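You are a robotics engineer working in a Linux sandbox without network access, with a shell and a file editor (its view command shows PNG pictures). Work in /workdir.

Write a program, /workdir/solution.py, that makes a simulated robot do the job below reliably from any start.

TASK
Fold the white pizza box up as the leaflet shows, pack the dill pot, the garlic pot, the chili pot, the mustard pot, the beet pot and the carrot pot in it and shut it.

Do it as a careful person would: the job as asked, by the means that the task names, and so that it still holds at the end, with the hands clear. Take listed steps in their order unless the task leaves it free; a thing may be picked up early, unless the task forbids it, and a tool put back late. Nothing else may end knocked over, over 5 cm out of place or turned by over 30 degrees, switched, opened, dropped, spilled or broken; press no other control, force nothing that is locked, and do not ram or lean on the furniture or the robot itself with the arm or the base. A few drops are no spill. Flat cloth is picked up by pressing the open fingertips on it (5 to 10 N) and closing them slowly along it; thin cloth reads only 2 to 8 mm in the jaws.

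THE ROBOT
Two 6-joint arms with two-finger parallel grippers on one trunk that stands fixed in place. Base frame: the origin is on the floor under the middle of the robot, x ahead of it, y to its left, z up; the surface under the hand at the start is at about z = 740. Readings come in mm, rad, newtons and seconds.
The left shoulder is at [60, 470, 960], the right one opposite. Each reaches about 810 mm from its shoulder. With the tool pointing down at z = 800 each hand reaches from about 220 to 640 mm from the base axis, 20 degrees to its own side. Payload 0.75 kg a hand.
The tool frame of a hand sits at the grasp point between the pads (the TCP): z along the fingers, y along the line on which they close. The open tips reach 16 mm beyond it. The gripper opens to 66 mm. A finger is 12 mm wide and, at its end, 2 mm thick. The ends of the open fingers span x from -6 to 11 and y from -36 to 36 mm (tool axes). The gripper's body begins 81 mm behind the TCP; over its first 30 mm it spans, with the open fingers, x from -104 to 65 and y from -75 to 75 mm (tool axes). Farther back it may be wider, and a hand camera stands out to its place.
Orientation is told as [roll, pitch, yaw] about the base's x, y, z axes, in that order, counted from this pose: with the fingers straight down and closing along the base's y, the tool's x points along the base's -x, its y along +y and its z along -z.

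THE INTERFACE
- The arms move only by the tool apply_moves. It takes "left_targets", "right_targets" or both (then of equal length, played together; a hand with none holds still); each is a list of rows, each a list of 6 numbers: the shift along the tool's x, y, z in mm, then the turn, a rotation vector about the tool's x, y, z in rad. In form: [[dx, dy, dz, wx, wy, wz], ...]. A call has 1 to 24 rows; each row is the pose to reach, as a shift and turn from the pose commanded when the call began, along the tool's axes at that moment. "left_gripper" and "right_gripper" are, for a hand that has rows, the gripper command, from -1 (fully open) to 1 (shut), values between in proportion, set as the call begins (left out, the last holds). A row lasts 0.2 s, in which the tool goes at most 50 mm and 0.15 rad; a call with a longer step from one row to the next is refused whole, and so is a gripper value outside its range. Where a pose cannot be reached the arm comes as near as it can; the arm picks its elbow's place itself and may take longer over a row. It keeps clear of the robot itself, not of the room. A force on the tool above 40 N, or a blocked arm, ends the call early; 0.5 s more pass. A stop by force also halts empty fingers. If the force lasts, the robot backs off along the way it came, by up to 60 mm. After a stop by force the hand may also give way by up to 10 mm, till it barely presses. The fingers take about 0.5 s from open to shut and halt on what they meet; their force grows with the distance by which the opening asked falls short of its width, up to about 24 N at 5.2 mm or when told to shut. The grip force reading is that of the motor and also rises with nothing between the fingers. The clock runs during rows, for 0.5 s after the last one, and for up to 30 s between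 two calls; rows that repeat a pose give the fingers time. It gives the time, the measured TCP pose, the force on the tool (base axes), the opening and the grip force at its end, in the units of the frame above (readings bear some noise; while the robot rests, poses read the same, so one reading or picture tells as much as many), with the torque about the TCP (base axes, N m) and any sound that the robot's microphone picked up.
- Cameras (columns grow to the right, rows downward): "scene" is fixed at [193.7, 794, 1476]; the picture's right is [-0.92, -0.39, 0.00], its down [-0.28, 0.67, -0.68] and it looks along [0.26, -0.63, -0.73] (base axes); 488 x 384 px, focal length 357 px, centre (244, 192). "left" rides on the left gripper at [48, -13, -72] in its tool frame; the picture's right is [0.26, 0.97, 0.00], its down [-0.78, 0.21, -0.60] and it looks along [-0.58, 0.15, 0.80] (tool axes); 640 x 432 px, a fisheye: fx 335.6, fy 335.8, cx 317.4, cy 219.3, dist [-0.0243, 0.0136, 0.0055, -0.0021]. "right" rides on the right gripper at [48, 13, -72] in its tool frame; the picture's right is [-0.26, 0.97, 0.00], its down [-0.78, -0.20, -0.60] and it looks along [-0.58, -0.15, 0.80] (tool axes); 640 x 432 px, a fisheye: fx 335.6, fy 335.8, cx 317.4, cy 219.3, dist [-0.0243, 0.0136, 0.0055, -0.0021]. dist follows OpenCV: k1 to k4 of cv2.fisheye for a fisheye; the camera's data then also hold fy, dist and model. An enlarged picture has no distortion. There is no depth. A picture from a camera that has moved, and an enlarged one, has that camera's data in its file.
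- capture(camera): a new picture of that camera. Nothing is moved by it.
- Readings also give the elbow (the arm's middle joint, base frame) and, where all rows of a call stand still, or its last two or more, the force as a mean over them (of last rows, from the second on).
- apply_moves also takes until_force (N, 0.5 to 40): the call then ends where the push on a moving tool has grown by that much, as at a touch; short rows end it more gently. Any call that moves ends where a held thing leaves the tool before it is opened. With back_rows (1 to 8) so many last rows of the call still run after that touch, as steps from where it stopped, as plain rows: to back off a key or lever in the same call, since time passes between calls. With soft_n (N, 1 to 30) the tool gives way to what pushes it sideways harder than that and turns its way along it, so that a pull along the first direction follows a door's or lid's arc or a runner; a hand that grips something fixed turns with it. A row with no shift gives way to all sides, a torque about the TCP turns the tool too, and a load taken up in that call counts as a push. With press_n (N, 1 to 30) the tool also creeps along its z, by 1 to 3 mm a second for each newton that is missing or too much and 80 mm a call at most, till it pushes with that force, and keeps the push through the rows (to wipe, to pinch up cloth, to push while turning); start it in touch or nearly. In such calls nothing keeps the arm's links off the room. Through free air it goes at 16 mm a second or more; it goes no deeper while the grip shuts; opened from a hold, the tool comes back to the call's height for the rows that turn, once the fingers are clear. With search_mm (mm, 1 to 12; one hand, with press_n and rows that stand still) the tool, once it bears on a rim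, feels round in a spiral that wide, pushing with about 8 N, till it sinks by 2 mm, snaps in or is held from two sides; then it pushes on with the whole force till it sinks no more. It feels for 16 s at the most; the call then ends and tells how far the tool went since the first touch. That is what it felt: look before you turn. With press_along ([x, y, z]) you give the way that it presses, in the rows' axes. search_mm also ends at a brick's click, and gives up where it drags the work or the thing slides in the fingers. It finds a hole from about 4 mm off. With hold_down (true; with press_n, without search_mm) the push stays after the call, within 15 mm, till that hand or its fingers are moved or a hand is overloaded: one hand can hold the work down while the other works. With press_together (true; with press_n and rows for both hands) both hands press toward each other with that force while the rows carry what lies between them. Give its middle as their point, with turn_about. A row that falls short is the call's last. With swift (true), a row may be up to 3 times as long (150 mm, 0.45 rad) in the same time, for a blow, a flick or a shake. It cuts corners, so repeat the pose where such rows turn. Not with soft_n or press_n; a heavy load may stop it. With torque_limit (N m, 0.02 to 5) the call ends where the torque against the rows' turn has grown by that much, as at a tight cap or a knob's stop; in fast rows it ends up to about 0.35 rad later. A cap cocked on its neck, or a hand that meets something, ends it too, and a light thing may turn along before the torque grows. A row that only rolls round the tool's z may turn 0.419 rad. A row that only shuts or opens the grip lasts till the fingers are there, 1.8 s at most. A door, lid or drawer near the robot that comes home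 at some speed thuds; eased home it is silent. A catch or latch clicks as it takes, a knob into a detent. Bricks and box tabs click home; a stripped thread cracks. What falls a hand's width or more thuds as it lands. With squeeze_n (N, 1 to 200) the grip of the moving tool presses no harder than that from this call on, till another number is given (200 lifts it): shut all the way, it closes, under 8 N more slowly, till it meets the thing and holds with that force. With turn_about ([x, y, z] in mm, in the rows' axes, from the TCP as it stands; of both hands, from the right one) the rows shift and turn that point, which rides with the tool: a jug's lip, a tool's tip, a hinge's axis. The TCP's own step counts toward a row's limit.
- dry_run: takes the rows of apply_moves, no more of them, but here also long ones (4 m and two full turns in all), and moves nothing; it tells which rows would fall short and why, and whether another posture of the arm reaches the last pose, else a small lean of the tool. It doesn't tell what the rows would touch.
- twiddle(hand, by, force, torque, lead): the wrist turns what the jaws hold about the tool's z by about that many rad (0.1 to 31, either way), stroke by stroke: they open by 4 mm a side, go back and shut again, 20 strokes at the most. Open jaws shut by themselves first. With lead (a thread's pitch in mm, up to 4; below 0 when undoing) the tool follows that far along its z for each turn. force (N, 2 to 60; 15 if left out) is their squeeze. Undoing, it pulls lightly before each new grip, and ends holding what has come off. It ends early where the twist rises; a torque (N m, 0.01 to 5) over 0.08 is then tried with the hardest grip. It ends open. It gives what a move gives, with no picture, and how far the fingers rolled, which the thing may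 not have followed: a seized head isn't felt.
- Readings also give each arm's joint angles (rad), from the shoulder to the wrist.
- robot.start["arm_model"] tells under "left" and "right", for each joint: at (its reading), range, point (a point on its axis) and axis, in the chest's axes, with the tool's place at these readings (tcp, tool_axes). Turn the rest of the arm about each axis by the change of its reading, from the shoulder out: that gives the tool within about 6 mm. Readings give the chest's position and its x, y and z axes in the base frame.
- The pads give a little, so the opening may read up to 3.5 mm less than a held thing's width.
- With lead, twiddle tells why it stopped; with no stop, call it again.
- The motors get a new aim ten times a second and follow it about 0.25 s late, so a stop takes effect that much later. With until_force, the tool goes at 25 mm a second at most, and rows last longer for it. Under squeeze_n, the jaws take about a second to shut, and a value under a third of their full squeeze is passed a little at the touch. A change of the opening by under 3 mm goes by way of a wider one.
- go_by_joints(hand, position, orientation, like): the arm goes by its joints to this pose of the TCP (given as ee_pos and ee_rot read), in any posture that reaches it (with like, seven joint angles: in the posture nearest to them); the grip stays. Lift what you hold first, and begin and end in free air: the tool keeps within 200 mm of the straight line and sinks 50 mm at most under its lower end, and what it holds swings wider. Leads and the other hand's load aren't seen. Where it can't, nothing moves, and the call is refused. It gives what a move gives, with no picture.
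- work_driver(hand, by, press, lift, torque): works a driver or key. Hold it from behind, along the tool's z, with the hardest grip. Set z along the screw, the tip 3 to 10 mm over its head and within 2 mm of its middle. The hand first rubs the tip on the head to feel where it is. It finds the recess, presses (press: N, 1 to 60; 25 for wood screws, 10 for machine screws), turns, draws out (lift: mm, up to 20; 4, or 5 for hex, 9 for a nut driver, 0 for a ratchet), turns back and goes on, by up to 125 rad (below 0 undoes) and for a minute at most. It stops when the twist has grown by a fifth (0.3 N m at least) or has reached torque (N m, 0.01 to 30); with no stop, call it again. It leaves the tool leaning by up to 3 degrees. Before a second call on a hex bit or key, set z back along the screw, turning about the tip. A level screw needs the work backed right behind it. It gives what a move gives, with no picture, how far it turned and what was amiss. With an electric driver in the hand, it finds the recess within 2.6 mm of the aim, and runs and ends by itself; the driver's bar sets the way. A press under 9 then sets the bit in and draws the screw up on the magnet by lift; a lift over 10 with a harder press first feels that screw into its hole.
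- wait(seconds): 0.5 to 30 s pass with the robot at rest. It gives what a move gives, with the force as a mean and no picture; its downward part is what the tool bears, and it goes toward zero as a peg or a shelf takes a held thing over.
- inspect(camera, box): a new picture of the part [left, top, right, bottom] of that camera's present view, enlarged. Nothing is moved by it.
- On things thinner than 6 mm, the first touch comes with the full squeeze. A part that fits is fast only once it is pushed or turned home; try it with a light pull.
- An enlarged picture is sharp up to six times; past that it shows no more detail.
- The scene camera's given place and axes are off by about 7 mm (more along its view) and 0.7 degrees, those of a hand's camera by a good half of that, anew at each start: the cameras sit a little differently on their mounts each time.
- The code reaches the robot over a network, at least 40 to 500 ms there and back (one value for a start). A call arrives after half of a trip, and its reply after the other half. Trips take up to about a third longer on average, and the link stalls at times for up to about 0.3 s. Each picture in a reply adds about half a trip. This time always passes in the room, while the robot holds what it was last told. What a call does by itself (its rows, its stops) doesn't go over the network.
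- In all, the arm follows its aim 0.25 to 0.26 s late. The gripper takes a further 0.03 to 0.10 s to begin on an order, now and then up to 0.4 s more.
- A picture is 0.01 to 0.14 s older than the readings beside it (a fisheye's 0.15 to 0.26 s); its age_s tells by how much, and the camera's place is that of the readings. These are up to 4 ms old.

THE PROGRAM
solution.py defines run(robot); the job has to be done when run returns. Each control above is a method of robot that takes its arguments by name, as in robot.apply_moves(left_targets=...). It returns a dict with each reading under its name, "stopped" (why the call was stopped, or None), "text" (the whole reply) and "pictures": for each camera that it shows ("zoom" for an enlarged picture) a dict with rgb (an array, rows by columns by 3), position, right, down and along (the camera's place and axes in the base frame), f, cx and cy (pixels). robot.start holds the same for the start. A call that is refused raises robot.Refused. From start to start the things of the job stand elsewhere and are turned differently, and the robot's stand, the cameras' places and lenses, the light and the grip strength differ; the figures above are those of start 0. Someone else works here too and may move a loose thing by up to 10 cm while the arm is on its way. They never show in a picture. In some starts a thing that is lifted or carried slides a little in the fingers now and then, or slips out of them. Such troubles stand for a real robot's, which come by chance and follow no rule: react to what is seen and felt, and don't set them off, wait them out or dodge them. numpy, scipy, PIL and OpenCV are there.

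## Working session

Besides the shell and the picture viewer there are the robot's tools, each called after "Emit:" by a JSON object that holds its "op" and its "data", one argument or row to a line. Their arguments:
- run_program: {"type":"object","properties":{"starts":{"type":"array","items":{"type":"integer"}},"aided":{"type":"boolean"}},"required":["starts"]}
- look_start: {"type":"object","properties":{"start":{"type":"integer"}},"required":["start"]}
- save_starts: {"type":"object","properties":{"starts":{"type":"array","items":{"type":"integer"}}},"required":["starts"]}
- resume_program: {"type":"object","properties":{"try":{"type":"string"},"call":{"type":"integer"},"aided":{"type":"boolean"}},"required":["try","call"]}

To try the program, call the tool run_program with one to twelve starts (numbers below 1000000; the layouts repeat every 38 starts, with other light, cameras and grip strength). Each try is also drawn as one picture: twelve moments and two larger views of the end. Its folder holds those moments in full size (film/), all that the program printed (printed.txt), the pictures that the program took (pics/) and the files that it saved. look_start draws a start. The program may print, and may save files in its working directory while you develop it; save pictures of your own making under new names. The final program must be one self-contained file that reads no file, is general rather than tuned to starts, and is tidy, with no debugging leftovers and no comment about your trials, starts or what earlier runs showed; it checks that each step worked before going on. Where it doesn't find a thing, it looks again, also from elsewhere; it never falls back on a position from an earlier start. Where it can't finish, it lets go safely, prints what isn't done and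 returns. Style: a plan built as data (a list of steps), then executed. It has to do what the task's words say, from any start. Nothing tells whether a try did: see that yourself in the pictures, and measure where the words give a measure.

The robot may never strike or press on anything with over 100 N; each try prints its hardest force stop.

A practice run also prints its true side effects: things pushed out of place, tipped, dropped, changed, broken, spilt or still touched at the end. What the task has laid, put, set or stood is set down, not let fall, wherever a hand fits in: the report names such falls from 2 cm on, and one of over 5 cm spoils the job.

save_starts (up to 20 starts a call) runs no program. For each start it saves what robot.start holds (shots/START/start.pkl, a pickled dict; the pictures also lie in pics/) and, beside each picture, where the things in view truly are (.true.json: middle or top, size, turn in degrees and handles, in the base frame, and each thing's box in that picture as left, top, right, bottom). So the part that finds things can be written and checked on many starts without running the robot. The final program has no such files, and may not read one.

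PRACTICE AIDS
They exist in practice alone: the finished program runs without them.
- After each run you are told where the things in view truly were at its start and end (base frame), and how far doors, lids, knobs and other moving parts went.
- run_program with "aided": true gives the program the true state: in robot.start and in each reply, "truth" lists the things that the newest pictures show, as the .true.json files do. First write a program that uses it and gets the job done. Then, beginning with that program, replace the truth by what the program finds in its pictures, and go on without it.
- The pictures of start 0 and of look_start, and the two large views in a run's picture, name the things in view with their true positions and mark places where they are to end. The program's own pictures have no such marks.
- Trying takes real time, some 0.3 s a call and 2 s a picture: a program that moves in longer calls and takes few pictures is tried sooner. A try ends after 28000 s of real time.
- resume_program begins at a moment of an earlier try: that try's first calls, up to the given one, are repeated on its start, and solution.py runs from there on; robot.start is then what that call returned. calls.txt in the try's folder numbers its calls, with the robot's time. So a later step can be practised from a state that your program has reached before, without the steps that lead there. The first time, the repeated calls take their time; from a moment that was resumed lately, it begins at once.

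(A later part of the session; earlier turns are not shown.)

Emit:
{"op": "run_program", "data": {
  "starts": [104,1068,1069,1079,1071,1056,1003,1025,1036,1027,1008,99],
  "aided": true
}}

```text
start 104: the program ran to its end; ended at 2870 s after 1777 calls; force stops 4, the hardest at 45 N; side effects: none; picture: runs/070_start104/film.png
truly, at the start (base frame, mm): white pizza box middle [468.0, 277.0, 741.0], turned 24.0 degrees; dill pot middle [369.0, -119.0, 752.0], turned -13.0 degrees; white pizza box inside top [467.0, 279.0, 743.0], turned 24.0 degrees; garlic pot middle [619.0, -92.0, 752.0], turned 19.0 degrees; chili pot middle [457.0, -45.0, 752.0], turned -56.0 degrees; mustard pot middle [355.0, 33.0, 752.0], turned -144.0 degrees; beet pot middle [544.0, 28.0, 752.0], turned -120.0 degrees; carrot pot middle [469.0, 29.0, 752.0], turned -20.0 degrees; wiper cage middle [390.0, -240.0, 768.0], turned -70.0 degrees; white pizza box left side middle [366.0, 232.0, 741.0], turned to 0.0 degrees (shut 90.0, open 0.0); white pizza box left front ear middle [414.0, 125.0, 741.0], turned to -0.0 degrees (shut 90.0, open 0.0); white pizza box left back ear middle [320.0, 338.0, 741.0], turned to 0.0 degrees (shut 90.0, open 0.0); cone sieve middle [380.0, -365.0, 769.0], turned -90.0 degrees; white pizza box back wall middle [421.0, 383.0, 741.0], turned to -0.0 degrees (shut 90.0, open 0.0); white pizza box front wall middle [514.0, 171.0, 741.0], turned to -0.0 degrees (shut 90.0, open 0.0); white pizza box inner wall middle [536.0, 121.0, 741.0], turned to 0.0 degrees (shut 90.0, open 0.0)
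truly, at the end (base frame, mm): white pizza box middle [407.0, 206.0, 741.0], turned -5.0 degrees; white pizza box inside top [407.0, 208.0, 743.0], turned -5.0 degrees; white pizza box left back ear middle [354.0, 299.0, 766.0], turned to 89.8 degrees (shut 90.0, open 0.0); cone sieve middle [380.0, -365.0, 769.0], turned -90.0 degrees; white pizza box back wall middle [414.0, 299.0, 766.0], turned to 87.8 degrees (shut 90.0, open 0.0); white pizza box lid middle [407.0, 213.0, 786.0], turned to 94.3 degrees (shut 90.0, open 0.0); white pizza box left lid wing middle [326.0, 217.0, 767.0], turned to 92.3 degrees (shut 90.0, open 0.0); wiper cage middle [390.0, -240.0, 768.0], turned -70.0 degrees; white pizza box left side middle [320.0, 213.0, 766.0], turned to 89.6 degrees (shut 90.0, open 0.0); orange seal ring middle [350.0, -463.0, 744.0], turned -90.0 degrees; white pizza box wall top middle [399.0, 118.0, 790.0], turned to 86.6 degrees (shut 90.0, open 0.0); white pizza box right lid wing middle [489.0, 204.0, 767.0], turned to 88.8 degrees (shut 90.0, open 0.0); white pizza box right side middle [493.0, 199.0, 766.0], turned to 89.6 degrees (shut 90.0, open 0.0); white pizza box inner wall middle [400.0, 122.0, 766.0], turned to 92.5 degrees (shut 90.0, open 0.0); white pizza box front wall middle [399.0, 115.0, 766.0], turned to 89.4 degrees (shut 90.0, open 0.0); spouted bowl middle [549.0, -310.0, 773.0], turned -90.0 degrees
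truly, parts that move: white pizza box left side turns from 90 (shut) to 0 (open) degrees: 0 at the start, 0 to 141 on the way, 89.6 at the end; white pizza box left front ear turns from 90 (shut) to 0 (open) degrees: -0 at the start, -13.5 to 133.8 on the way, 89.6 at the end; white pizza box left back ear turns from 90 (shut) to 0 (open) degrees: 0 at the start, -13.5 to 148.1 on the way, 89.8 at the end; white pizza box back wall turns from 90 (shut) to 0 (open) degrees: -0 at the start, -0.5 to 87.8 on the way, 87.8 at the end; white pizza box front wall turns from 90 (shut) to 0 (open) degrees: -0 at the start, -1.9 to 90.6 on the way, 89.4 at the end; white pizza box inner wall turns from 90 (shut) to 0 (open) degrees: 0 at the start, -0.8 to 139.5 on the way, 92.5 at the end; white pizza box left lid wing turns from 90 (shut) to 0 (open) degrees: 0 at the start, 0 to 155.7 on the way, 92.3 at the end; white pizza box lid turns from 90 (shut) to 0 (open) degrees: 0 at the start, -1.5 to 94.3 on the way, 94.3 at the end
Not yet done: roll the inner wall over until its tabs click
The box is folded, packed and shut.

start 1068: the program ran to its end; ended at 2969 s after 1746 calls; force stops 2, the hardest at 40 N; side effects: none; picture: runs/070_start1068/film.png
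truly, at the start (base frame, mm): white pizza box middle [418.0, 157.0, 741.0], turned 16.0 degrees; dill pot middle [409.0, -115.0, 752.0], turned -77.0 degrees; white pizza box inside top [417.0, 159.0, 743.0], turned 16.0 degrees; garlic pot middle [504.0, -96.0, 752.0], turned -161.0 degrees; chili pot middle [320.0, -152.0, 752.0], turned -91.0 degrees; mustard pot middle [612.0, -154.0, 752.0], turned 38.0 degrees; beet pot middle [408.0, -214.0, 752.0], turned 72.0 degrees; carrot pot middle [632.0, -269.0, 752.0], turned -69.0 degrees; wiper cage middle [390.0, -340.0, 768.0], turned -70.0 degrees; white pizza box left front ear middle [343.0, 14.0, 741.0], turned to -0.0 degrees (shut 90.0, open 0.0); white pizza box inner wall middle [464.0, -7.0, 741.0], turned to 0.0 degrees (shut 90.0, open 0.0); white pizza box left side middle [311.0, 127.0, 741.0], turned to 0.0 degrees (shut 90.0, open 0.0); white pizza box wall top middle [457.0, 19.0, 741.0], turned to -0.0 degrees (shut 90.0, open 0.0); cone sieve middle [380.0, -465.0, 769.0], turned -90.0 degrees; white pizza box left back ear middle [280.0, 238.0, 741.0], turned to 0.0 degrees (shut 90.0, open 0.0); white pizza box front wall middle [449.0, 46.0, 741.0], turned to -0.0 degrees (shut 90.0, open 0.0)
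truly, at the end (base frame, mm): white pizza box middle [404.0, 203.0, 741.0], turned -3.0 degrees; white pizza box inside top [404.0, 205.0, 743.0], turned -3.0 degrees; white pizza box left back ear middle [350.0, 295.0, 766.0], turned to 89.4 degrees (shut 90.0, open 0.0); wiper cage middle [390.0, -340.0, 768.0], turned -70.0 degrees; white pizza box back wall middle [409.0, 296.0, 766.0], turned to 87.5 degrees (shut 90.0, open 0.0); white pizza box lid middle [404.0, 210.0, 786.0], turned to 94.7 degrees (shut 90.0, open 0.0); white pizza box left lid wing middle [323.0, 213.0, 767.0], turned to 91.6 degrees (shut 90.0, open 0.0); white pizza box left side middle [317.0, 209.0, 766.0], turned to 89.6 degrees (shut 90.0, open 0.0); cone sieve middle [380.0, -465.0, 769.0], turned -90.0 degrees; white pizza box wall top middle [398.0, 115.0, 790.0], turned to 87.9 degrees (shut 90.0, open 0.0); white pizza box right side middle [490.0, 198.0, 766.0], turned to 89.6 degrees (shut 90.0, open 0.0); white pizza box inner wall middle [399.0, 119.0, 766.0], turned to 91.3 degrees (shut 90.0, open 0.0); white pizza box front wall middle [398.0, 112.0, 766.0], turned to 89.4 degrees (shut 90.0, open 0.0); spouted bowl middle [549.0, -410.0, 773.0], turned -90.0 degrees; orange seal ring middle [350.0, -563.0, 744.0], turned -90.0 degrees; flat lid middle [358.0, 625.0, 764.0], turned -90.0 degrees
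truly, parts that move: white pizza box left front ear turns from 90 (shut) to 0 (open) degrees: -0 at the start, -15 to 137.3 on the way, 89.6 at the end; white pizza box inner wall turns from 90 (shut) to 0 (open) degrees: 0 at the start, -0.8 to 143 on the way, 91.3 at the end; white pizza box left side turns from 90 (shut) to 0 (open) degrees: 0 at the start, 0 to 141.7 on the way, 89.6 at the end; white pizza box wall top turns from 90 (shut) to 0 (open) degrees: -0 at the start, -1.9 to 90.8 on the way, 87.9 at the end; white pizza box left back ear turns from 90 (shut) to 0 (open) degrees: 0 at the start, -14.9 to 151.4 on the way, 89.4 at the end; white pizza box front wall turns from 90 (shut) to 0 (open) degrees: -0 at the start, -0.3 to 96.5 on the way, 89.4 at the end; white pizza box back wall turns from 90 (shut) to 0 (open) degrees: -0 at the start, -0.8 to 87.5 on the way, 87.5 at the end; white pizza box right back ear turns from 90 (shut) to 0 (open) degrees: 0 at the start, -4.8 to 150.1 on the way, 89.5 at the end
The box is folded, packed and shut.

start 1069: the program ran to its end; ended at 3434 s after 1764 calls; force stops 4, the hardest at 40 N; side effects: none; picture: runs/070_start1069/film.png
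truly, at the start (base frame, mm): white pizza box middle [485.0, 162.0, 741.0], turned 7.0 degrees; dill pot middle [519.0, -187.0, 752.0], turned 151.0 degrees; white pizza box inside top [485.0, 164.0, 743.0], turned 7.0 degrees; garlic pot middle [293.0, 108.0, 752.0], turned 29.0 degrees; chili pot middle [360.0, -79.0, 752.0], turned -64.0 degrees; mustard pot middle [409.0, -172.0, 752.0], turned -113.0 degrees; beet pot middle [290.0, -53.0, 752.0], turned -90.0 degrees; carrot pot middle [568.0, -81.0, 752.0], turned 109.0 degrees; white pizza box left side middle [375.0, 149.0, 741.0], turned to 0.0 degrees (shut 90.0, open 0.0); white pizza box left front ear middle [389.0, 33.0, 741.0], turned to -0.0 degrees (shut 90.0, open 0.0); white pizza box left back ear middle [362.0, 264.0, 741.0], turned to 0.0 degrees (shut 90.0, open 0.0); white pizza box front wall middle [498.0, 47.0, 741.0], turned to -0.0 degrees (shut 90.0, open 0.0); white pizza box wall top middle [501.0, 20.0, 741.0], turned to -0.0 degrees (shut 90.0, open 0.0); white pizza box back wall middle [472.0, 277.0, 741.0], turned to -0.0 degrees (shut 90.0, open 0.0); white pizza box inner wall middle [504.0, -7.0, 741.0], turned to 0.0 degrees (shut 90.0, open 0.0); wiper cage middle [340.0, -290.0, 768.0], turned -70.0 degrees
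truly, at the end (base frame, mm): white pizza box middle [408.0, 207.0, 741.0], turned -4.0 degrees; white pizza box inside top [408.0, 209.0, 743.0], turned -4.0 degrees; wiper cage middle [340.0, -290.0, 768.0], turned -70.0 degrees; white pizza box left back ear middle [355.0, 300.0, 766.0], turned to 89.4 degrees (shut 90.0, open 0.0); white pizza box back wall middle [415.0, 299.0, 766.0], turned to 87.5 degrees (shut 90.0, open 0.0); white pizza box lid middle [409.0, 214.0, 786.0], turned to 94.7 degrees (shut 90.0, open 0.0); cone sieve middle [330.0, -415.0, 769.0], turned -90.0 degrees; white pizza box left lid wing middle [327.0, 218.0, 767.0], turned to 91.4 degrees (shut 90.0, open 0.0); white pizza box left side middle [322.0, 213.0, 766.0], turned to 89.6 degrees (shut 90.0, open 0.0); spouted bowl middle [499.0, -360.0, 773.0], turned -90.0 degrees; white pizza box wall top middle [402.0, 119.0, 790.0], turned to 88.2 degrees (shut 90.0, open 0.0); white pizza box right side middle [495.0, 201.0, 766.0], turned to 89.6 degrees (shut 90.0, open 0.0); white pizza box inner wall middle [402.0, 122.0, 766.0], turned to 91.0 degrees (shut 90.0, open 0.0); white pizza box front wall middle [402.0, 115.0, 766.0], turned to 89.4 degrees (shut 90.0, open 0.0); orange seal ring middle [300.0, -513.0, 744.0], turned -90.0 degrees; strainer stand middle [460.0, -575.0, 793.0], turned -90.0 degrees
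truly, parts that move: white pizza box left side turns from 90 (shut) to 0 (open) degrees: 0 at the start, 0 to 139.7 on the way, 89.6 at the end; white pizza box left front ear turns from 90 (shut) to 0 (open) degrees: -0 at the start, -10.7 to 134.2 on the way, 89.6 at the end; white pizza box left back ear turns from 90 (shut) to 0 (open) degrees: 0 at the start, -10.7 to 150.4 on the way, 89.4 at the end; white pizza box front wall turns from 90 (shut) to 0 (open) degrees: -0 at the start, -2.4 to 90.6 on the way, 89.4 at the end; white pizza box wall top turns from 90 (shut) to 0 (open) degrees: -0 at the start, -0.7 to 91 on the way, 88.2 at the end; white pizza box back wall turns from 90 (shut) to 0 (open) degrees: -0 at the start, -0.5 to 87.5 on the way, 87.5 at the end; white pizza box inner wall turns from 90 (shut) to 0 (open) degrees: 0 at the start, -0.1 to 133.1 on the way, 91 at the end; white pizza box left lid wing turns from 90 (shut) to 0 (open) degrees: 0 at the start, 0 to 153.8 on the way, 91.4 at the end
Trouble (move pots out of the way): the garlic pot is not in the fingers
The box is folded, packed and shut.

start 1079: the program ran to its end; ended at 3278 s after 1654 calls; force stops 2, the hardest at 40 N; side effects: none; picture: runs/070_start1079/film.png
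truly, at the start (base frame, mm): white pizza box middle [395.0, 235.0, 741.0], turned -11.0 degrees; dill pot middle [514.0, -20.0, 752.0], turned -24.0 degrees; white pizza box inside top [396.0, 237.0, 743.0], turned -11.0 degrees; garlic pot middle [583.0, -192.0, 752.0], turned -119.0 degrees; chili pot middle [393.0, -92.0, 752.0], turned 168.0 degrees; mustard pot middle [468.0, -202.0, 752.0], turned -83.0 degrees; beet pot middle [368.0, -21.0, 752.0], turned 66.0 degrees; carrot pot middle [496.0, -120.0, 752.0], turned 120.0 degrees; wiper cage middle [340.0, -290.0, 768.0], turned -70.0 degrees; white pizza box left front ear middle [265.0, 140.0, 741.0], turned to -0.0 degrees (shut 90.0, open 0.0); white pizza box wall top middle [369.0, 95.0, 741.0], turned to -0.0 degrees (shut 90.0, open 0.0); white pizza box inner wall middle [364.0, 68.0, 741.0], turned to 0.0 degrees (shut 90.0, open 0.0); white pizza box front wall middle [374.0, 122.0, 741.0], turned to -0.0 degrees (shut 90.0, open 0.0); white pizza box left side middle [287.0, 256.0, 741.0], turned to 0.0 degrees (shut 90.0, open 0.0); white pizza box right front ear middle [483.0, 100.0, 741.0], turned to -0.0 degrees (shut 90.0, open 0.0); cone sieve middle [330.0, -415.0, 769.0], turned -90.0 degrees
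truly, at the end (base frame, mm): white pizza box middle [408.0, 196.0, 741.0], turned -6.0 degrees; white pizza box inside top [408.0, 198.0, 743.0], turned -6.0 degrees; wiper cage middle [340.0, -290.0, 768.0], turned -70.0 degrees; white pizza box left back ear middle [358.0, 291.0, 766.0], turned to 89.7 degrees (shut 90.0, open 0.0); cone sieve middle [330.0, -415.0, 769.0], turned -90.0 degrees; white pizza box lid middle [408.0, 203.0, 787.0], turned to 94.4 degrees (shut 90.0, open 0.0); white pizza box back wall middle [418.0, 288.0, 766.0], turned to 87.5 degrees (shut 90.0, open 0.0); white pizza box left lid wing middle [327.0, 210.0, 768.0], turned to 91.5 degrees (shut 90.0, open 0.0); white pizza box left side middle [322.0, 206.0, 766.0], turned to 89.6 degrees (shut 90.0, open 0.0); spouted bowl middle [499.0, -360.0, 773.0], turned -90.0 degrees; white pizza box wall top middle [398.0, 108.0, 790.0], turned to 87.2 degrees (shut 90.0, open 0.0); white pizza box right side middle [494.0, 187.0, 766.0], turned to 89.6 degrees (shut 90.0, open 0.0); white pizza box inner wall middle [398.0, 112.0, 766.0], turned to 92.0 degrees (shut 90.0, open 0.0); orange seal ring middle [300.0, -513.0, 744.0], turned -90.0 degrees; white pizza box front wall middle [398.0, 105.0, 766.0], turned to 89.4 degrees (shut 90.0, open 0.0); strainer stand middle [460.0, -575.0, 793.0], turned -90.0 degrees
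truly, parts that move: white pizza box left front ear turns from 90 (shut) to 0 (open) degrees: -0 at the start, -14.4 to 129.6 on the way, 90.3 at the end; white pizza box wall top turns from 90 (shut) to 0 (open) degrees: -0 at the start, -0.7 to 90.4 on the way, 87.2 at the end; white pizza box inner wall turns from 90 (shut) to 0 (open) degrees: 0 at the start, -0.2 to 141.6 on the way, 92 at the end; white pizza box front wall turns from 90 (shut) to 0 (open) degrees: -0 at the start, -0.4 to 91.8 on the way, 89.4 at the end; white pizza box left side turns from 90 (shut) to 0 (open) degrees: 0 at the start, 0 to 141.4 on the way, 89.6 at the end; white pizza box right front ear turns from 90 (shut) to 0 (open) degrees: -0 at the start, -11 to 136.9 on the way, 89.6 at the end; white pizza box left back ear turns from 90 (shut) to 0 (open) degrees: 0 at the start, -14.4 to 150.1 on the way, 89.7 at the end; white pizza box back wall turns from 90 (shut) to 0 (open) degrees: -0 at the start, -0.6 to 87.5 on the way, 87.5 at the end
Trouble (roll the inner wall over until its tabs click): the inner wall is not in the fingers
The box is folded, packed and shut.

start 1071: the program ran to its end; ended at 3223 s after 1667 calls; force stops 2, the hardest at 40 N; side effects: none; picture: runs/070_start1071/film.png
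truly, at the start (base frame, mm): white pizza box middle [500.0, 339.0, 741.0], turned 33.0 degrees; dill pot middle [377.0, 94.0, 752.0], turned 72.0 degrees; white pizza box inside top [499.0, 341.0, 743.0], turned 33.0 degrees; garlic pot middle [524.0, -47.0, 752.0], turned -146.0 degrees; chili pot middle [401.0, -68.0, 752.0], turned 128.0 degrees; mustard pot middle [647.0, -106.0, 752.0], turned 47.0 degrees; beet pot middle [625.0, 79.0, 752.0], turned 31.0 degrees; carrot pot middle [479.0, 25.0, 752.0], turned -14.0 degrees; white pizza box left side middle [407.0, 279.0, 741.0], turned to 0.0 degrees (shut 90.0, open 0.0); wiper cage middle [440.0, -190.0, 768.0], turned -70.0 degrees; white pizza box left front ear middle [471.0, 181.0, 741.0], turned to -0.0 degrees (shut 90.0, open 0.0); white pizza box left back ear middle [345.0, 376.0, 741.0], turned to 0.0 degrees (shut 90.0, open 0.0); white pizza box front wall middle [563.0, 242.0, 741.0], turned to -0.0 degrees (shut 90.0, open 0.0); white pizza box wall top middle [578.0, 219.0, 741.0], turned to -0.0 degrees (shut 90.0, open 0.0); white pizza box back wall middle [438.0, 437.0, 741.0], turned to -0.0 degrees (shut 90.0, open 0.0); white pizza box inner wall middle [593.0, 196.0, 741.0], turned to 0.0 degrees (shut 90.0, open 0.0)
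truly, at the end (base frame, mm): white pizza box middle [410.0, 200.0, 741.0], turned -4.0 degrees; white pizza box inside top [410.0, 201.0, 743.0], turned -4.0 degrees; white pizza box left back ear middle [357.0, 292.0, 766.0], turned to 89.6 degrees (shut 90.0, open 0.0); white pizza box back wall middle [417.0, 292.0, 766.0], turned to 87.6 degrees (shut 90.0, open 0.0); white pizza box lid middle [411.0, 207.0, 786.0], turned to 94.6 degrees (shut 90.0, open 0.0); white pizza box left lid wing middle [329.0, 210.0, 767.0], turned to 91.7 degrees (shut 90.0, open 0.0); cone sieve middle [430.0, -315.0, 769.0], turned -90.0 degrees; white pizza box left side middle [324.0, 206.0, 766.0], turned to 89.6 degrees (shut 90.0, open 0.0); orange seal ring middle [400.0, -413.0, 744.0], turned -90.0 degrees; wiper cage middle [440.0, -190.0, 768.0], turned -70.0 degrees; white pizza box wall top middle [403.0, 111.0, 790.0], turned to 88.5 degrees (shut 90.0, open 0.0); white pizza box right side middle [496.0, 193.0, 766.0], turned to 89.6 degrees (shut 90.0, open 0.0); white pizza box lid flap middle [404.0, 120.0, 763.0], turned to 85.1 degrees (shut 90.0, open 0.0); white pizza box inner wall middle [404.0, 115.0, 766.0], turned to 90.7 degrees (shut 90.0, open 0.0); white pizza box front wall middle [403.0, 108.0, 766.0], turned to 89.4 degrees (shut 90.0, open 0.0); spouted bowl middle [601.0, -290.0, 773.0], turned -92.0 degrees
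truly, parts that move: white pizza box left side turns from 90 (shut) to 0 (open) degrees: 0 at the start, 0 to 145.2 on the way, 89.6 at the end; white pizza box left front ear turns from 90 (shut) to 0 (open) degrees: -0 at the start, -25.4 to 130.8 on the way, 89.6 at the end; white pizza box left back ear turns from 90 (shut) to 0 (open) degrees: 0 at the start, -25.4 to 148.1 on the way, 89.6 at the end; white pizza box front wall turns from 90 (shut) to 0 (open) degrees: -0 at the start, -2.7 to 90.7 on the way, 89.4 at the end; white pizza box wall top turns from 90 (shut) to 0 (open) degrees: -0 at the start, -0.5 to 91.4 on the way, 88.5 at the end; white pizza box back wall turns from 90 (shut) to 0 (open) degrees: -0 at the start, -0.5 to 87.6 on the way, 87.6 at the end; white pizza box inner wall turns from 90 (shut) to 0 (open) degrees: 0 at the start, -0.5 to 137.5 on the way, 90.7 at the end; white pizza box right back ear turns from 90 (shut) to 0 (open) degrees: 0 at the start, -8.2 to 151.6 on the way, 89.6 at the end
Trouble (move pots out of the way): the dill pot is not in the fingers
The box is folded, packed and shut.

start 1056: the program ran to its end; ended at 2954 s after 1801 calls; force stops 2, the hardest at 40 N; side effects: none; picture: runs/070_start1056/film.png
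truly, at the start (base frame, mm): white pizza box middle [517.0, 211.0, 741.0], turned -8.0 degrees; dill pot middle [480.0, -139.0, 752.0], turned 10.0 degrees; white pizza box inside top [517.0, 213.0, 743.0], turned -8.0 degrees; garlic pot middle [390.0, -114.0, 752.0], turned -172.0 degrees; chili pot middle [401.0, -9.0, 752.0], turned -90.0 degrees; mustard pot middle [503.0, -228.0, 752.0], turned -79.0 degrees; beet pot middle [627.0, -177.0, 752.0], turned 42.0 degrees; carrot pot middle [553.0, -79.0, 752.0], turned 49.0 degrees; white pizza box left side middle [407.0, 226.0, 741.0], turned to 0.0 degrees (shut 90.0, open 0.0); white pizza box left front ear middle [392.0, 110.0, 741.0], turned to -0.0 degrees (shut 90.0, open 0.0); juice cup middle [360.0, -710.0, 767.0], turned -90.0 degrees; white pizza box front wall middle [502.0, 96.0, 741.0], turned to -0.0 degrees (shut 90.0, open 0.0); white pizza box left back ear middle [423.0, 340.0, 741.0], turned to 0.0 degrees (shut 90.0, open 0.0); white pizza box wall top middle [498.0, 69.0, 741.0], turned to -0.0 degrees (shut 90.0, open 0.0); white pizza box inner wall middle [494.0, 43.0, 741.0], turned to 0.0 degrees (shut 90.0, open 0.0); white pizza box back wall middle [533.0, 326.0, 741.0], turned to -0.0 degrees (shut 90.0, open 0.0)
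truly, at the end (base frame, mm): white pizza box middle [400.0, 200.0, 741.0], turned -5.0 degrees; white pizza box inside top [400.0, 202.0, 743.0], turned -5.0 degrees; white pizza box left back ear middle [348.0, 293.0, 766.0], turned to 89.4 degrees (shut 90.0, open 0.0); wiper cage middle [390.0, -290.0, 768.0], turned -70.0 degrees; white pizza box lid middle [401.0, 207.0, 786.0], turned to 94.7 degrees (shut 90.0, open 0.0); white pizza box back wall middle [408.0, 292.0, 766.0], turned to 87.5 degrees (shut 90.0, open 0.0); cone sieve middle [380.0, -415.0, 769.0], turned -90.0 degrees; white pizza box left lid wing middle [320.0, 211.0, 767.0], turned to 91.6 degrees (shut 90.0, open 0.0); white pizza box left side middle [314.0, 207.0, 766.0], turned to 89.6 degrees (shut 90.0, open 0.0); white pizza box wall top middle [393.0, 112.0, 790.0], turned to 89.6 degrees (shut 90.0, open 0.0); white pizza box right lid wing middle [483.0, 197.0, 767.0], turned to 87.8 degrees (shut 90.0, open 0.0); white pizza box right side middle [487.0, 193.0, 766.0], turned to 89.6 degrees (shut 90.0, open 0.0); white pizza box inner wall middle [393.0, 115.0, 766.0], turned to 89.5 degrees (shut 90.0, open 0.0); orange seal ring middle [350.0, -513.0, 744.0], turned -90.0 degrees; white pizza box front wall middle [393.0, 108.0, 766.0], turned to 89.4 degrees (shut 90.0, open 0.0); spouted bowl middle [549.0, -360.0, 773.0], turned -90.0 degrees
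truly, parts that move: white pizza box left side turns from 90 (shut) to 0 (open) degrees: 0 at the start, 0 to 141.6 on the way, 89.6 at the end; white pizza box left front ear turns from 90 (shut) to 0 (open) degrees: -0 at the start, -14.7 to 133.2 on the way, 89.6 at the end; white pizza box front wall turns from 90 (shut) to 0 (open) degrees: -0 at the start, -0.5 to 90.9 on the way, 89.4 at the end; white pizza box left back ear turns from 90 (shut) to 0 (open) degrees: 0 at the start, -14.6 to 150.8 on the way, 89.4 at the end; white pizza box wall top turns from 90 (shut) to 0 (open) degrees: -0 at the start, -0.6 to 92.4 on the way, 89.6 at the end; white pizza box inner wall turns from 90 (shut) to 0 (open) degrees: 0 at the start, -0.2 to 141.7 on the way, 89.5 at the end; white pizza box back wall turns from 90 (shut) to 0 (open) degrees: -0 at the start, -0.6 to 87.5 on the way, 87.5 at the end; white pizza box right side turns from 90 (shut) to 0 (open) degrees: 0 at the start, 0 to 138.8 on the way, 89.6 at the end
Not yet done: shut the lid
The box is folded, packed and shut.

start 1003: the program ran to its end; ended at 2837 s after 1663 calls; force stops 3, the hardest at 40 N; side effects: none; picture: runs/070_start1003/film.png
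truly, at the start (base frame, mm): white pizza box middle [395.0, 235.0, 741.0], turned -11.0 degrees; dill pot middle [514.0, -20.0, 752.0], turned -24.0 degrees; white pizza box inside top [396.0, 237.0, 743.0], turned -11.0 degrees; garlic pot middle [583.0, -192.0, 752.0], turned -119.0 degrees; chili pot middle [393.0, -92.0, 752.0], turned 168.0 degrees; mustard pot middle [468.0, -202.0, 752.0], turned -83.0 degrees; beet pot middle [368.0, -21.0, 752.0], turned 66.0 degrees; carrot pot middle [496.0, -120.0, 752.0], turned 120.0 degrees; wiper cage middle [340.0, -290.0, 768.0], turned -70.0 degrees; white pizza box left front ear middle [265.0, 140.0, 741.0], turned to -0.0 degrees (shut 90.0, open 0.0); white pizza box front wall middle [374.0, 122.0, 741.0], turned to -0.0 degrees (shut 90.0, open 0.0); white pizza box wall top middle [369.0, 95.0, 741.0], turned to -0.0 degrees (shut 90.0, open 0.0); white pizza box inner wall middle [364.0, 68.0, 741.0], turned to 0.0 degrees (shut 90.0, open 0.0); white pizza box left side middle [287.0, 256.0, 741.0], turned to 0.0 degrees (shut 90.0, open 0.0); white pizza box right front ear middle [483.0, 100.0, 741.0], turned to -0.0 degrees (shut 90.0, open 0.0); white pizza box right side middle [504.0, 215.0, 741.0], turned to 0.0 degrees (shut 90.0, open 0.0)
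truly, at the end (base frame, mm): white pizza box inside top [406.0, 202.0, 743.0], turned -6.0 degrees; white pizza box left back ear middle [356.0, 295.0, 766.0], turned to 89.4 degrees (shut 90.0, open 0.0); wiper cage middle [340.0, -290.0, 768.0], turned -70.0 degrees; white pizza box lid middle [407.0, 207.0, 786.0], turned to 94.6 degrees (shut 90.0, open 0.0); white pizza box back wall middle [416.0, 292.0, 766.0], turned to 87.5 degrees (shut 90.0, open 0.0); cone sieve middle [330.0, -415.0, 769.0], turned -90.0 degrees; white pizza box left lid wing middle [325.0, 213.0, 767.0], turned to 90.7 degrees (shut 90.0, open 0.0); white pizza box left side middle [320.0, 209.0, 766.0], turned to 89.6 degrees (shut 90.0, open 0.0); white pizza box wall top middle [397.0, 112.0, 790.0], turned to 87.4 degrees (shut 90.0, open 0.0); spouted bowl middle [499.0, -360.0, 773.0], turned -90.0 degrees; white pizza box right side middle [492.0, 191.0, 766.0], turned to 89.6 degrees (shut 90.0, open 0.0); white pizza box inner wall middle [397.0, 116.0, 766.0], turned to 91.7 degrees (shut 90.0, open 0.0); white pizza box front wall middle [396.0, 109.0, 766.0], turned to 89.4 degrees (shut 90.0, open 0.0); orange seal ring middle [300.0, -513.0, 744.0], turned -90.0 degrees; strainer stand middle [460.0, -575.0, 793.0], turned -90.0 degrees; flat lid middle [308.0, 672.0, 764.0], turned -90.0 degrees
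truly, parts that move: white pizza box left front ear turns from 90 (shut) to 0 (open) degrees: -0 at the start, -16.2 to 130.3 on the way, 89.8 at the end; white pizza box front wall turns from 90 (shut) to 0 (open) degrees: -0 at the start, -2.9 to 94.1 on the way, 89.4 at the end; white pizza box wall top turns from 90 (shut) to 0 (open) degrees: -0 at the start, -1.1 to 90.2 on the way, 87.4 at the end; white pizza box inner wall turns from 90 (shut) to 0 (open) degrees: 0 at the start, -0.2 to 136.3 on the way, 91.7 at the end; white pizza box left side turns from 90 (shut) to 0 (open) degrees: 0 at the start, 0 to 141.9 on the way, 89.6 at the end; white pizza box right front ear turns from 90 (shut) to 0 (open) degrees: -0 at the start, -8.6 to 136.7 on the way, 89.6 at the end; white pizza box right side turns from 90 (shut) to 0 (open) degrees: 0 at the start, 0 to 138.7 on the way, 89.6 at the end; white pizza box back wall turns from 90 (shut) to 0 (open) degrees: -0 at the start, -0.5 to 87.5 on the way, 87.5 at the end
The box is folded, packed and shut.

start 1025: the program ran to its end; ended at 2575 s after 1600 calls; force stops 3, the hardest at 40 N; side effects: none; picture: runs/070_start1025/film.png
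truly, at the start (base frame, mm): white pizza box middle [418.0, 246.0, 741.0], turned -25.0 degrees; dill pot middle [581.0, 114.0, 752.0], turned 112.0 degrees; white pizza box inside top [418.0, 248.0, 743.0], turned -25.0 degrees; garlic pot middle [372.0, -99.0, 752.0], turned 135.0 degrees; chili pot middle [389.0, -11.0, 752.0], turned 24.0 degrees; mustard pot middle [447.0, -171.0, 752.0], turned -34.0 degrees; beet pot middle [280.0, 22.0, 752.0], turned -165.0 degrees; carrot pot middle [474.0, -91.0, 752.0], turned -82.0 degrees; white pizza box left side middle [318.0, 294.0, 741.0], turned to 0.0 degrees (shut 90.0, open 0.0); white pizza box front wall middle [368.0, 142.0, 741.0], turned to -0.0 degrees (shut 90.0, open 0.0); white pizza box wall top middle [356.0, 117.0, 741.0], turned to -0.0 degrees (shut 90.0, open 0.0); white pizza box left front ear middle [267.0, 188.0, 741.0], turned to -0.0 degrees (shut 90.0, open 0.0); white pizza box inner wall middle [344.0, 93.0, 741.0], turned to 0.0 degrees (shut 90.0, open 0.0); white pizza box right side middle [517.0, 199.0, 741.0], turned to 0.0 degrees (shut 90.0, open 0.0); white pizza box back wall middle [467.0, 351.0, 741.0], turned to -0.0 degrees (shut 90.0, open 0.0); white pizza box right front ear middle [467.0, 93.0, 741.0], turned to -0.0 degrees (shut 90.0, open 0.0)
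truly, at the end (base frame, mm): white pizza box inside top [405.0, 203.0, 743.0], turned -6.0 degrees; cone sieve middle [330.0, -365.0, 769.0], turned -90.0 degrees; wiper cage middle [340.0, -240.0, 768.0], turned -70.0 degrees; white pizza box back wall middle [415.0, 294.0, 766.0], turned to 87.5 degrees (shut 90.0, open 0.0); white pizza box lid middle [406.0, 208.0, 786.0], turned to 94.7 degrees (shut 90.0, open 0.0); white pizza box left lid wing middle [325.0, 215.0, 767.0], turned to 92.1 degrees (shut 90.0, open 0.0); white pizza box left side middle [319.0, 211.0, 766.0], turned to 89.7 degrees (shut 90.0, open 0.0); orange seal ring middle [300.0, -463.0, 744.0], turned -90.0 degrees; spouted bowl middle [499.0, -310.0, 773.0], turned -90.0 degrees; white pizza box wall top middle [395.0, 113.0, 790.0], turned to 87.8 degrees (shut 90.0, open 0.0); white pizza box right lid wing middle [487.0, 197.0, 767.0], turned to 88.6 degrees (shut 90.0, open 0.0); white pizza box right side middle [491.0, 192.0, 766.0], turned to 89.6 degrees (shut 90.0, open 0.0); white pizza box inner wall middle [396.0, 117.0, 766.0], turned to 91.3 degrees (shut 90.0, open 0.0); white pizza box front wall middle [395.0, 110.0, 766.0], turned to 89.4 degrees (shut 90.0, open 0.0); strainer stand middle [460.0, -525.0, 793.0], turned -90.0 degrees; juice cup middle [310.0, -660.0, 767.0], turned -90.0 degrees
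truly, parts that move: white pizza box left side turns from 90 (shut) to 0 (open) degrees: 0 at the start, 0 to 141.5 on the way, 89.7 at the end; white pizza box front wall turns from 90 (shut) to 0 (open) degrees: -0 at the start, -0.4 to 90.6 on the way, 89.4 at the end; white pizza box wall top turns from 90 (shut) to 0 (open) degrees: -0 at the start, -1.6 to 90.4 on the way, 87.8 at the end; white pizza box left front ear turns from 90 (shut) to 0 (open) degrees: -0 at the start, -14.6 to 133.3 on the way, 89.8 at the end; white pizza box inner wall turns from 90 (shut) to 0 (open) degrees: 0 at the start, -0.5 to 143.9 on the way, 91.3 at the end; white pizza box right side turns from 90 (shut) to 0 (open) degrees: 0 at the start, 0 to 137.3 on the way, 89.6 at the end; white pizza box back wall turns from 90 (shut) to 0 (open) degrees: -0 at the start, -0.5 to 87.5 on the way, 87.5 at the end; white pizza box right front ear turns from 90 (shut) to 0 (open) degrees: -0 at the start, -5.8 to 135 on the way, 89.6 at the end
The box is folded, packed and shut.

start 1036: the program ran to its end; ended at 2833 s after 1591 calls; force stops 1, the hardest at 40 N; side effects: none; picture: runs/070_start1036/film.png
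truly, at the start (base frame, mm): white pizza box middle [358.0, 170.0, 741.0], turned -20.0 degrees; dill pot middle [459.0, -259.0, 752.0], turned 154.0 degrees; white pizza box inside top [359.0, 172.0, 743.0], turned -20.0 degrees; garlic pot middle [485.0, -184.0, 752.0], turned 53.0 degrees; chili pot middle [598.0, -262.0, 752.0], turned 88.0 degrees; mustard pot middle [444.0, -101.0, 752.0], turned -92.0 degrees; beet pot middle [318.0, -115.0, 752.0], turned -152.0 degrees; carrot pot middle [386.0, -203.0, 752.0], turned 23.0 degrees; white pizza box front wall middle [319.0, 61.0, 741.0], turned to -0.0 degrees (shut 90.0, open 0.0); white pizza box wall top middle [310.0, 36.0, 741.0], turned to -0.0 degrees (shut 90.0, open 0.0); white pizza box inner wall middle [300.0, 10.0, 741.0], turned to 0.0 degrees (shut 90.0, open 0.0); white pizza box left front ear middle [214.0, 98.0, 741.0], turned to -0.0 degrees (shut 90.0, open 0.0); white pizza box right front ear middle [422.0, 22.0, 741.0], turned to -0.0 degrees (shut 90.0, open 0.0); white pizza box left side middle [254.0, 208.0, 741.0], turned to 0.0 degrees (shut 90.0, open 0.0); white pizza box right side middle [462.0, 132.0, 741.0], turned to 0.0 degrees (shut 90.0, open 0.0); white pizza box back wall middle [398.0, 279.0, 741.0], turned to -0.0 degrees (shut 90.0, open 0.0)
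truly, at the end (base frame, mm): white pizza box inside top [401.0, 211.0, 743.0], turned -3.0 degrees; white pizza box left back ear middle [346.0, 301.0, 766.0], turned to 89.5 degrees (shut 90.0, open 0.0); wiper cage middle [340.0, -390.0, 768.0], turned -70.0 degrees; white pizza box back wall middle [406.0, 302.0, 766.0], turned to 88.0 degrees (shut 90.0, open 0.0); white pizza box lid middle [401.0, 216.0, 786.0], turned to 94.2 degrees (shut 90.0, open 0.0); white pizza box left lid wing middle [319.0, 218.0, 767.0], turned to 89.2 degrees (shut 90.0, open 0.0); white pizza box left side middle [314.0, 214.0, 766.0], turned to 89.6 degrees (shut 90.0, open 0.0); white pizza box wall top middle [396.0, 121.0, 790.0], turned to 89.0 degrees (shut 90.0, open 0.0); cone sieve middle [330.0, -515.0, 769.0], turned -90.0 degrees; white pizza box right side middle [487.0, 205.0, 766.0], turned to 89.6 degrees (shut 90.0, open 0.0); white pizza box inner wall middle [396.0, 125.0, 766.0], turned to 90.2 degrees (shut 90.0, open 0.0); white pizza box front wall middle [396.0, 118.0, 766.0], turned to 89.4 degrees (shut 90.0, open 0.0); spouted bowl middle [499.0, -460.0, 773.0], turned -90.0 degrees; flat lid middle [309.0, 585.0, 764.0], turned -87.0 degrees; flat lid middle [392.0, 588.0, 764.0], turned -88.0 degrees; screw band middle [480.0, 569.0, 747.0], turned -90.0 degrees
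truly, parts that move: white pizza box front wall turns from 90 (shut) to 0 (open) degrees: -0 at the start, -2.4 to 91.5 on the way, 89.4 at the end; white pizza box wall top turns from 90 (shut) to 0 (open) degrees: -0 at the start, -0.5 to 91.6 on the way, 89 at the end; white pizza box inner wall turns from 90 (shut) to 0 (open) degrees: 0 at the start, -0.1 to 138.3 on the way, 90.2 at the end; white pizza box left front ear turns from 90 (shut) to 0 (open) degrees: -0 at the start, -12.4 to 130.5 on the way, 89.6 at the end; white pizza box right front ear turns from 90 (shut) to 0 (open) degrees: -0 at the start, -11.2 to 136.5 on the way, 89.6 at the end; white pizza box left side turns from 90 (shut) to 0 (open) degrees: 0 at the start, 0 to 140.5 on the way, 89.6 at the end; white pizza box right side turns from 90 (shut) to 0 (open) degrees: 0 at the start, 0 to 139.9 on the way, 89.6 at the end; white pizza box back wall turns from 90 (shut) to 0 (open) degrees: -0 at the start, -0.5 to 88 on the way, 88 at the end
The box is folded, packed and shut.

start 1027: the program ran to its end; ended at 3399 s after 1767 calls; force stops 2, the hardest at 40 N; side effects: none; picture: runs/070_start1027/film.png
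truly, at the start (base frame, mm): white pizza box middle [365.0, 83.0, 741.0], turned -9.0 degrees; dill pot middle [380.0, -170.0, 752.0], turned -157.0 degrees; white pizza box inside top [365.0, 84.0, 743.0], turned -9.0 degrees; garlic pot middle [344.0, -246.0, 752.0], turned 35.0 degrees; chili pot middle [504.0, -217.0, 752.0], turned -103.0 degrees; mustard pot middle [599.0, -216.0, 752.0], turned 95.0 degrees; beet pot middle [533.0, -145.0, 752.0], turned 32.0 degrees; carrot pot middle [569.0, -303.0, 752.0], turned -164.0 degrees; wiper cage middle [340.0, -390.0, 768.0], turned -70.0 degrees; cone sieve middle [330.0, -515.0, 769.0], turned -90.0 degrees; spouted bowl middle [499.0, -460.0, 773.0], turned -90.0 degrees; white pizza box front wall middle [347.0, -32.0, 741.0], turned to -0.0 degrees (shut 90.0, open 0.0); white pizza box wall top middle [343.0, -59.0, 741.0], turned to -0.0 degrees (shut 90.0, open 0.0); white pizza box inner wall middle [339.0, -85.0, 741.0], turned to 0.0 degrees (shut 90.0, open 0.0); white pizza box left front ear middle [238.0, -17.0, 741.0], turned to -0.0 degrees (shut 90.0, open 0.0); white pizza box left side middle [255.0, 99.0, 741.0], turned to 0.0 degrees (shut 90.0, open 0.0)
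truly, at the end (base frame, mm): white pizza box middle [407.0, 203.0, 741.0], turned -5.0 degrees; white pizza box inside top [408.0, 205.0, 743.0], turned -5.0 degrees; wiper cage middle [340.0, -390.0, 768.0], turned -70.0 degrees; white pizza box back wall middle [416.0, 295.0, 766.0], turned to 87.5 degrees (shut 90.0, open 0.0); white pizza box lid middle [408.0, 210.0, 786.0], turned to 94.7 degrees (shut 90.0, open 0.0); white pizza box left lid wing middle [326.0, 215.0, 767.0], turned to 89.9 degrees (shut 90.0, open 0.0); white pizza box left side middle [321.0, 211.0, 766.0], turned to 89.6 degrees (shut 90.0, open 0.0); white pizza box wall top middle [400.0, 115.0, 789.0], turned to 91.7 degrees (shut 90.0, open 0.0); cone sieve middle [330.0, -515.0, 769.0], turned -90.0 degrees; white pizza box right side middle [494.0, 195.0, 766.0], turned to 89.6 degrees (shut 90.0, open 0.0); white pizza box inner wall middle [400.0, 119.0, 766.0], turned to 87.4 degrees (shut 90.0, open 0.0); white pizza box front wall middle [399.0, 111.0, 766.0], turned to 89.4 degrees (shut 90.0, open 0.0); spouted bowl middle [499.0, -460.0, 773.0], turned -90.0 degrees; flat lid middle [394.0, 596.0, 764.0], turned -87.0 degrees; orange seal ring middle [300.0, -613.0, 744.0], turned -90.0 degrees; screw band middle [481.0, 581.0, 747.0], turned -87.0 degrees
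truly, parts that move: white pizza box front wall turns from 90 (shut) to 0 (open) degrees: -0 at the start, -2.4 to 96 on the way, 89.4 at the end; white pizza box wall top turns from 90 (shut) to 0 (open) degrees: -0 at the start, -1.2 to 94.6 on the way, 91.7 at the end; white pizza box inner wall turns from 90 (shut) to 0 (open) degrees: 0 at the start, -0.4 to 135.5 on the way, 87.4 at the end; white pizza box left front ear turns from 90 (shut) to 0 (open) degrees: -0 at the start, -23.6 to 130.4 on the way, 89.6 at the end; white pizza box left side turns from 90 (shut) to 0 (open) degrees: 0 at the start, 0 to 144.5 on the way, 89.6 at the end; white pizza box back wall turns from 90 (shut) to 0 (open) degrees: -0 at the start, -0.5 to 87.5 on the way, 87.5 at the end; white pizza box left back ear turns from 90 (shut) to 0 (open) degrees: 0 at the start, -23.6 to 148.1 on the way, 89.4 at the end; white pizza box right side turns from 90 (shut) to 0 (open) degrees: 0 at the start, 0 to 141.6 on the way, 89.6 at the end
The box is folded, packed and shut.

start 1008: the program ran to its end; ended at 2832 s after 1710 calls; force stops 1, the hardest at 40 N; side effects: none; picture: runs/070_start1008/film.png
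truly, at the start (base frame, mm): white pizza box middle [349.0, 233.0, 741.0], turned 2.0 degrees; dill pot middle [531.0, 116.0, 752.0], turned -122.0 degrees; white pizza box inside top [349.0, 235.0, 743.0], turned 2.0 degrees; garlic pot middle [347.0, -156.0, 752.0], turned -125.0 degrees; chili pot middle [482.0, -96.0, 752.0], turned 112.0 degrees; mustard pot middle [448.0, -177.0, 752.0], turned -167.0 degrees; beet pot middle [567.0, -14.0, 752.0], turned -53.0 degrees; carrot pot middle [544.0, -211.0, 752.0], turned -140.0 degrees; white pizza box front wall middle [354.0, 117.0, 741.0], turned to -0.0 degrees (shut 90.0, open 0.0); white pizza box right side middle [460.0, 237.0, 741.0], turned to 0.0 degrees (shut 90.0, open 0.0); white pizza box wall top middle [355.0, 90.0, 741.0], turned to -0.0 degrees (shut 90.0, open 0.0); white pizza box left side middle [239.0, 229.0, 741.0], turned to 0.0 degrees (shut 90.0, open 0.0); white pizza box right front ear middle [464.0, 120.0, 741.0], turned to -0.0 degrees (shut 90.0, open 0.0); white pizza box inner wall middle [356.0, 63.0, 741.0], turned to 0.0 degrees (shut 90.0, open 0.0); white pizza box left front ear middle [243.0, 111.0, 741.0], turned to -0.0 degrees (shut 90.0, open 0.0); white pizza box back wall middle [345.0, 349.0, 741.0], turned to -0.0 degrees (shut 90.0, open 0.0)
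truly, at the end (base frame, mm): white pizza box middle [404.0, 206.0, 741.0], turned -4.0 degrees; white pizza box inside top [404.0, 208.0, 743.0], turned -4.0 degrees; white pizza box left back ear middle [351.0, 298.0, 766.0], turned to 89.7 degrees (shut 90.0, open 0.0); wiper cage middle [340.0, -290.0, 768.0], turned -70.0 degrees; white pizza box back wall middle [411.0, 298.0, 766.0], turned to 87.5 degrees (shut 90.0, open 0.0); white pizza box lid middle [404.0, 213.0, 786.0], turned to 94.5 degrees (shut 90.0, open 0.0); cone sieve middle [330.0, -415.0, 769.0], turned -90.0 degrees; white pizza box left lid wing middle [323.0, 216.0, 768.0], turned to 91.0 degrees (shut 90.0, open 0.0); white pizza box left side middle [318.0, 212.0, 766.0], turned to 89.6 degrees (shut 90.0, open 0.0); white pizza box wall top middle [398.0, 118.0, 790.0], turned to 85.0 degrees (shut 90.0, open 0.0); spouted bowl middle [499.0, -360.0, 773.0], turned -90.0 degrees; white pizza box right side middle [490.0, 200.0, 766.0], turned to 89.6 degrees (shut 90.0, open 0.0); white pizza box inner wall middle [398.0, 122.0, 766.0], turned to 94.1 degrees (shut 90.0, open 0.0); white pizza box front wall middle [397.0, 114.0, 766.0], turned to 89.4 degrees (shut 90.0, open 0.0); orange seal ring middle [300.0, -513.0, 744.0], turned -90.0 degrees; strainer stand middle [460.0, -575.0, 793.0], turned -90.0 degrees
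truly, parts that move: white pizza box front wall turns from 90 (shut) to 0 (open) degrees: -0 at the start, -0.6 to 90.6 on the way, 89.4 at the end; white pizza box right side turns from 90 (shut) to 0 (open) degrees: 0 at the start, 0 to 137.6 on the way, 89.6 at the end; white pizza box wall top turns from 90 (shut) to 0 (open) degrees: -0 at the start, -2.2 to 87.9 on the way, 85 at the end; white pizza box left side turns from 90 (shut) to 0 (open) degrees: 0 at the start, 0 to 140.6 on the way, 89.6 at the end; white pizza box right front ear turns from 90 (shut) to 0 (open) degrees: -0 at the start, -6.4 to 135.2 on the way, 89.6 at the end; white pizza box inner wall turns from 90 (shut) to 0 (open) degrees: 0 at the start, 0 to 142.1 on the way, 94.1 at the end; white pizza box left front ear turns from 90 (shut) to 0 (open) degrees: -0 at the start, -12.7 to 135 on the way, 89.6 at the end; white pizza box back wall turns from 90 (shut) to 0 (open) degrees: -0 at the start, -0.5 to 87.5 on the way, 87.5 at the end
The box is folded, packed and shut.

start 99: the program ran to its end; ended at 3079 s after 1799 calls; force stops 3, the hardest at 40 N; side effects: none; picture: runs/070_start99/film.png
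truly, at the start (base frame, mm): white pizza box middle [423.0, 140.0, 741.0], turned -11.0 degrees; dill pot middle [322.0, -63.0, 752.0], turned -135.0 degrees; white pizza box inside top [424.0, 142.0, 743.0], turned -11.0 degrees; garlic pot middle [350.0, -148.0, 752.0], turned -88.0 degrees; chili pot middle [380.0, -221.0, 752.0], turned 51.0 degrees; mustard pot middle [459.0, -126.0, 752.0], turned -56.0 degrees; beet pot middle [673.0, -157.0, 752.0], turned 165.0 degrees; carrot pot middle [642.0, -73.0, 752.0], turned 121.0 degrees; white pizza box left side middle [315.0, 162.0, 741.0], turned to 0.0 degrees (shut 90.0, open 0.0); white pizza box left front ear middle [292.0, 47.0, 741.0], turned to -0.0 degrees (shut 90.0, open 0.0); white pizza box front wall middle [401.0, 27.0, 741.0], turned to -0.0 degrees (shut 90.0, open 0.0); white pizza box wall top middle [395.0, 0.0, 741.0], turned to -0.0 degrees (shut 90.0, open 0.0); white pizza box left back ear middle [338.0, 275.0, 741.0], turned to 0.0 degrees (shut 90.0, open 0.0); white pizza box inner wall middle [390.0, -27.0, 741.0], turned to 0.0 degrees (shut 90.0, open 0.0); wiper cage middle [390.0, -340.0, 768.0], turned -70.0 degrees; white pizza box back wall middle [446.0, 254.0, 741.0], turned to -0.0 degrees (shut 90.0, open 0.0)
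truly, at the end (base frame, mm): white pizza box middle [410.0, 207.0, 741.0], turned -4.0 degrees; white pizza box inside top [410.0, 209.0, 743.0], turned -4.0 degrees; white pizza box left back ear middle [357.0, 300.0, 766.0], turned to 89.5 degrees (shut 90.0, open 0.0); wiper cage middle [390.0, -340.0, 768.0], turned -70.0 degrees; white pizza box back wall middle [417.0, 299.0, 766.0], turned to 87.5 degrees (shut 90.0, open 0.0); white pizza box lid middle [411.0, 214.0, 786.0], turned to 94.7 degrees (shut 90.0, open 0.0); white pizza box left lid wing middle [329.0, 218.0, 767.0], turned to 90.6 degrees (shut 90.0, open 0.0); white pizza box left side middle [324.0, 213.0, 766.0], turned to 89.6 degrees (shut 90.0, open 0.0); cone sieve middle [380.0, -465.0, 769.0], turned -90.0 degrees; white pizza box wall top middle [403.0, 119.0, 790.0], turned to 87.4 degrees (shut 90.0, open 0.0); white pizza box right side middle [496.0, 200.0, 766.0], turned to 89.6 degrees (shut 90.0, open 0.0); white pizza box inner wall middle [404.0, 122.0, 766.0], turned to 91.8 degrees (shut 90.0, open 0.0); white pizza box front wall middle [403.0, 115.0, 766.0], turned to 89.4 degrees (shut 90.0, open 0.0); spouted bowl middle [549.0, -410.0, 773.0], turned -90.0 degrees; orange seal ring middle [350.0, -563.0, 744.0], turned -90.0 degrees; flat lid middle [358.0, 633.0, 764.0], turned -91.0 degrees
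truly, parts that move: white pizza box left side turns from 90 (shut) to 0 (open) degrees: 0 at the start, 0 to 141.4 on the way, 89.6 at the end; white pizza box left front ear turns from 90 (shut) to 0 (open) degrees: -0 at the start, -14.3 to 135 on the way, 89.6 at the end; white pizza box front wall turns from 90 (shut) to 0 (open) degrees: -0 at the start, -0.3 to 91.4 on the way, 89.4 at the end; white pizza box wall top turns from 90 (shut) to 0 (open) degrees: -0 at the start, -0.6 to 89.9 on the way, 87.4 at the end; white pizza box left back ear turns from 90 (shut) to 0 (open) degrees: 0 at the start, -14.3 to 149.2 on the way, 89.5 at the end; white pizza box inner wall turns from 90 (shut) to 0 (open) degrees: 0 at the start, -0.3 to 142.1 on the way, 91.8 at the end; white pizza box back wall turns from 90 (shut) to 0 (open) degrees: -0 at the start, -0.6 to 87.5 on the way, 87.5 at the end; white pizza box right side turns from 90 (shut) to 0 (open) degrees: 0 at the start, 0 to 135 on the way, 89.6 at the end
The box is folded, packed and shut.
```

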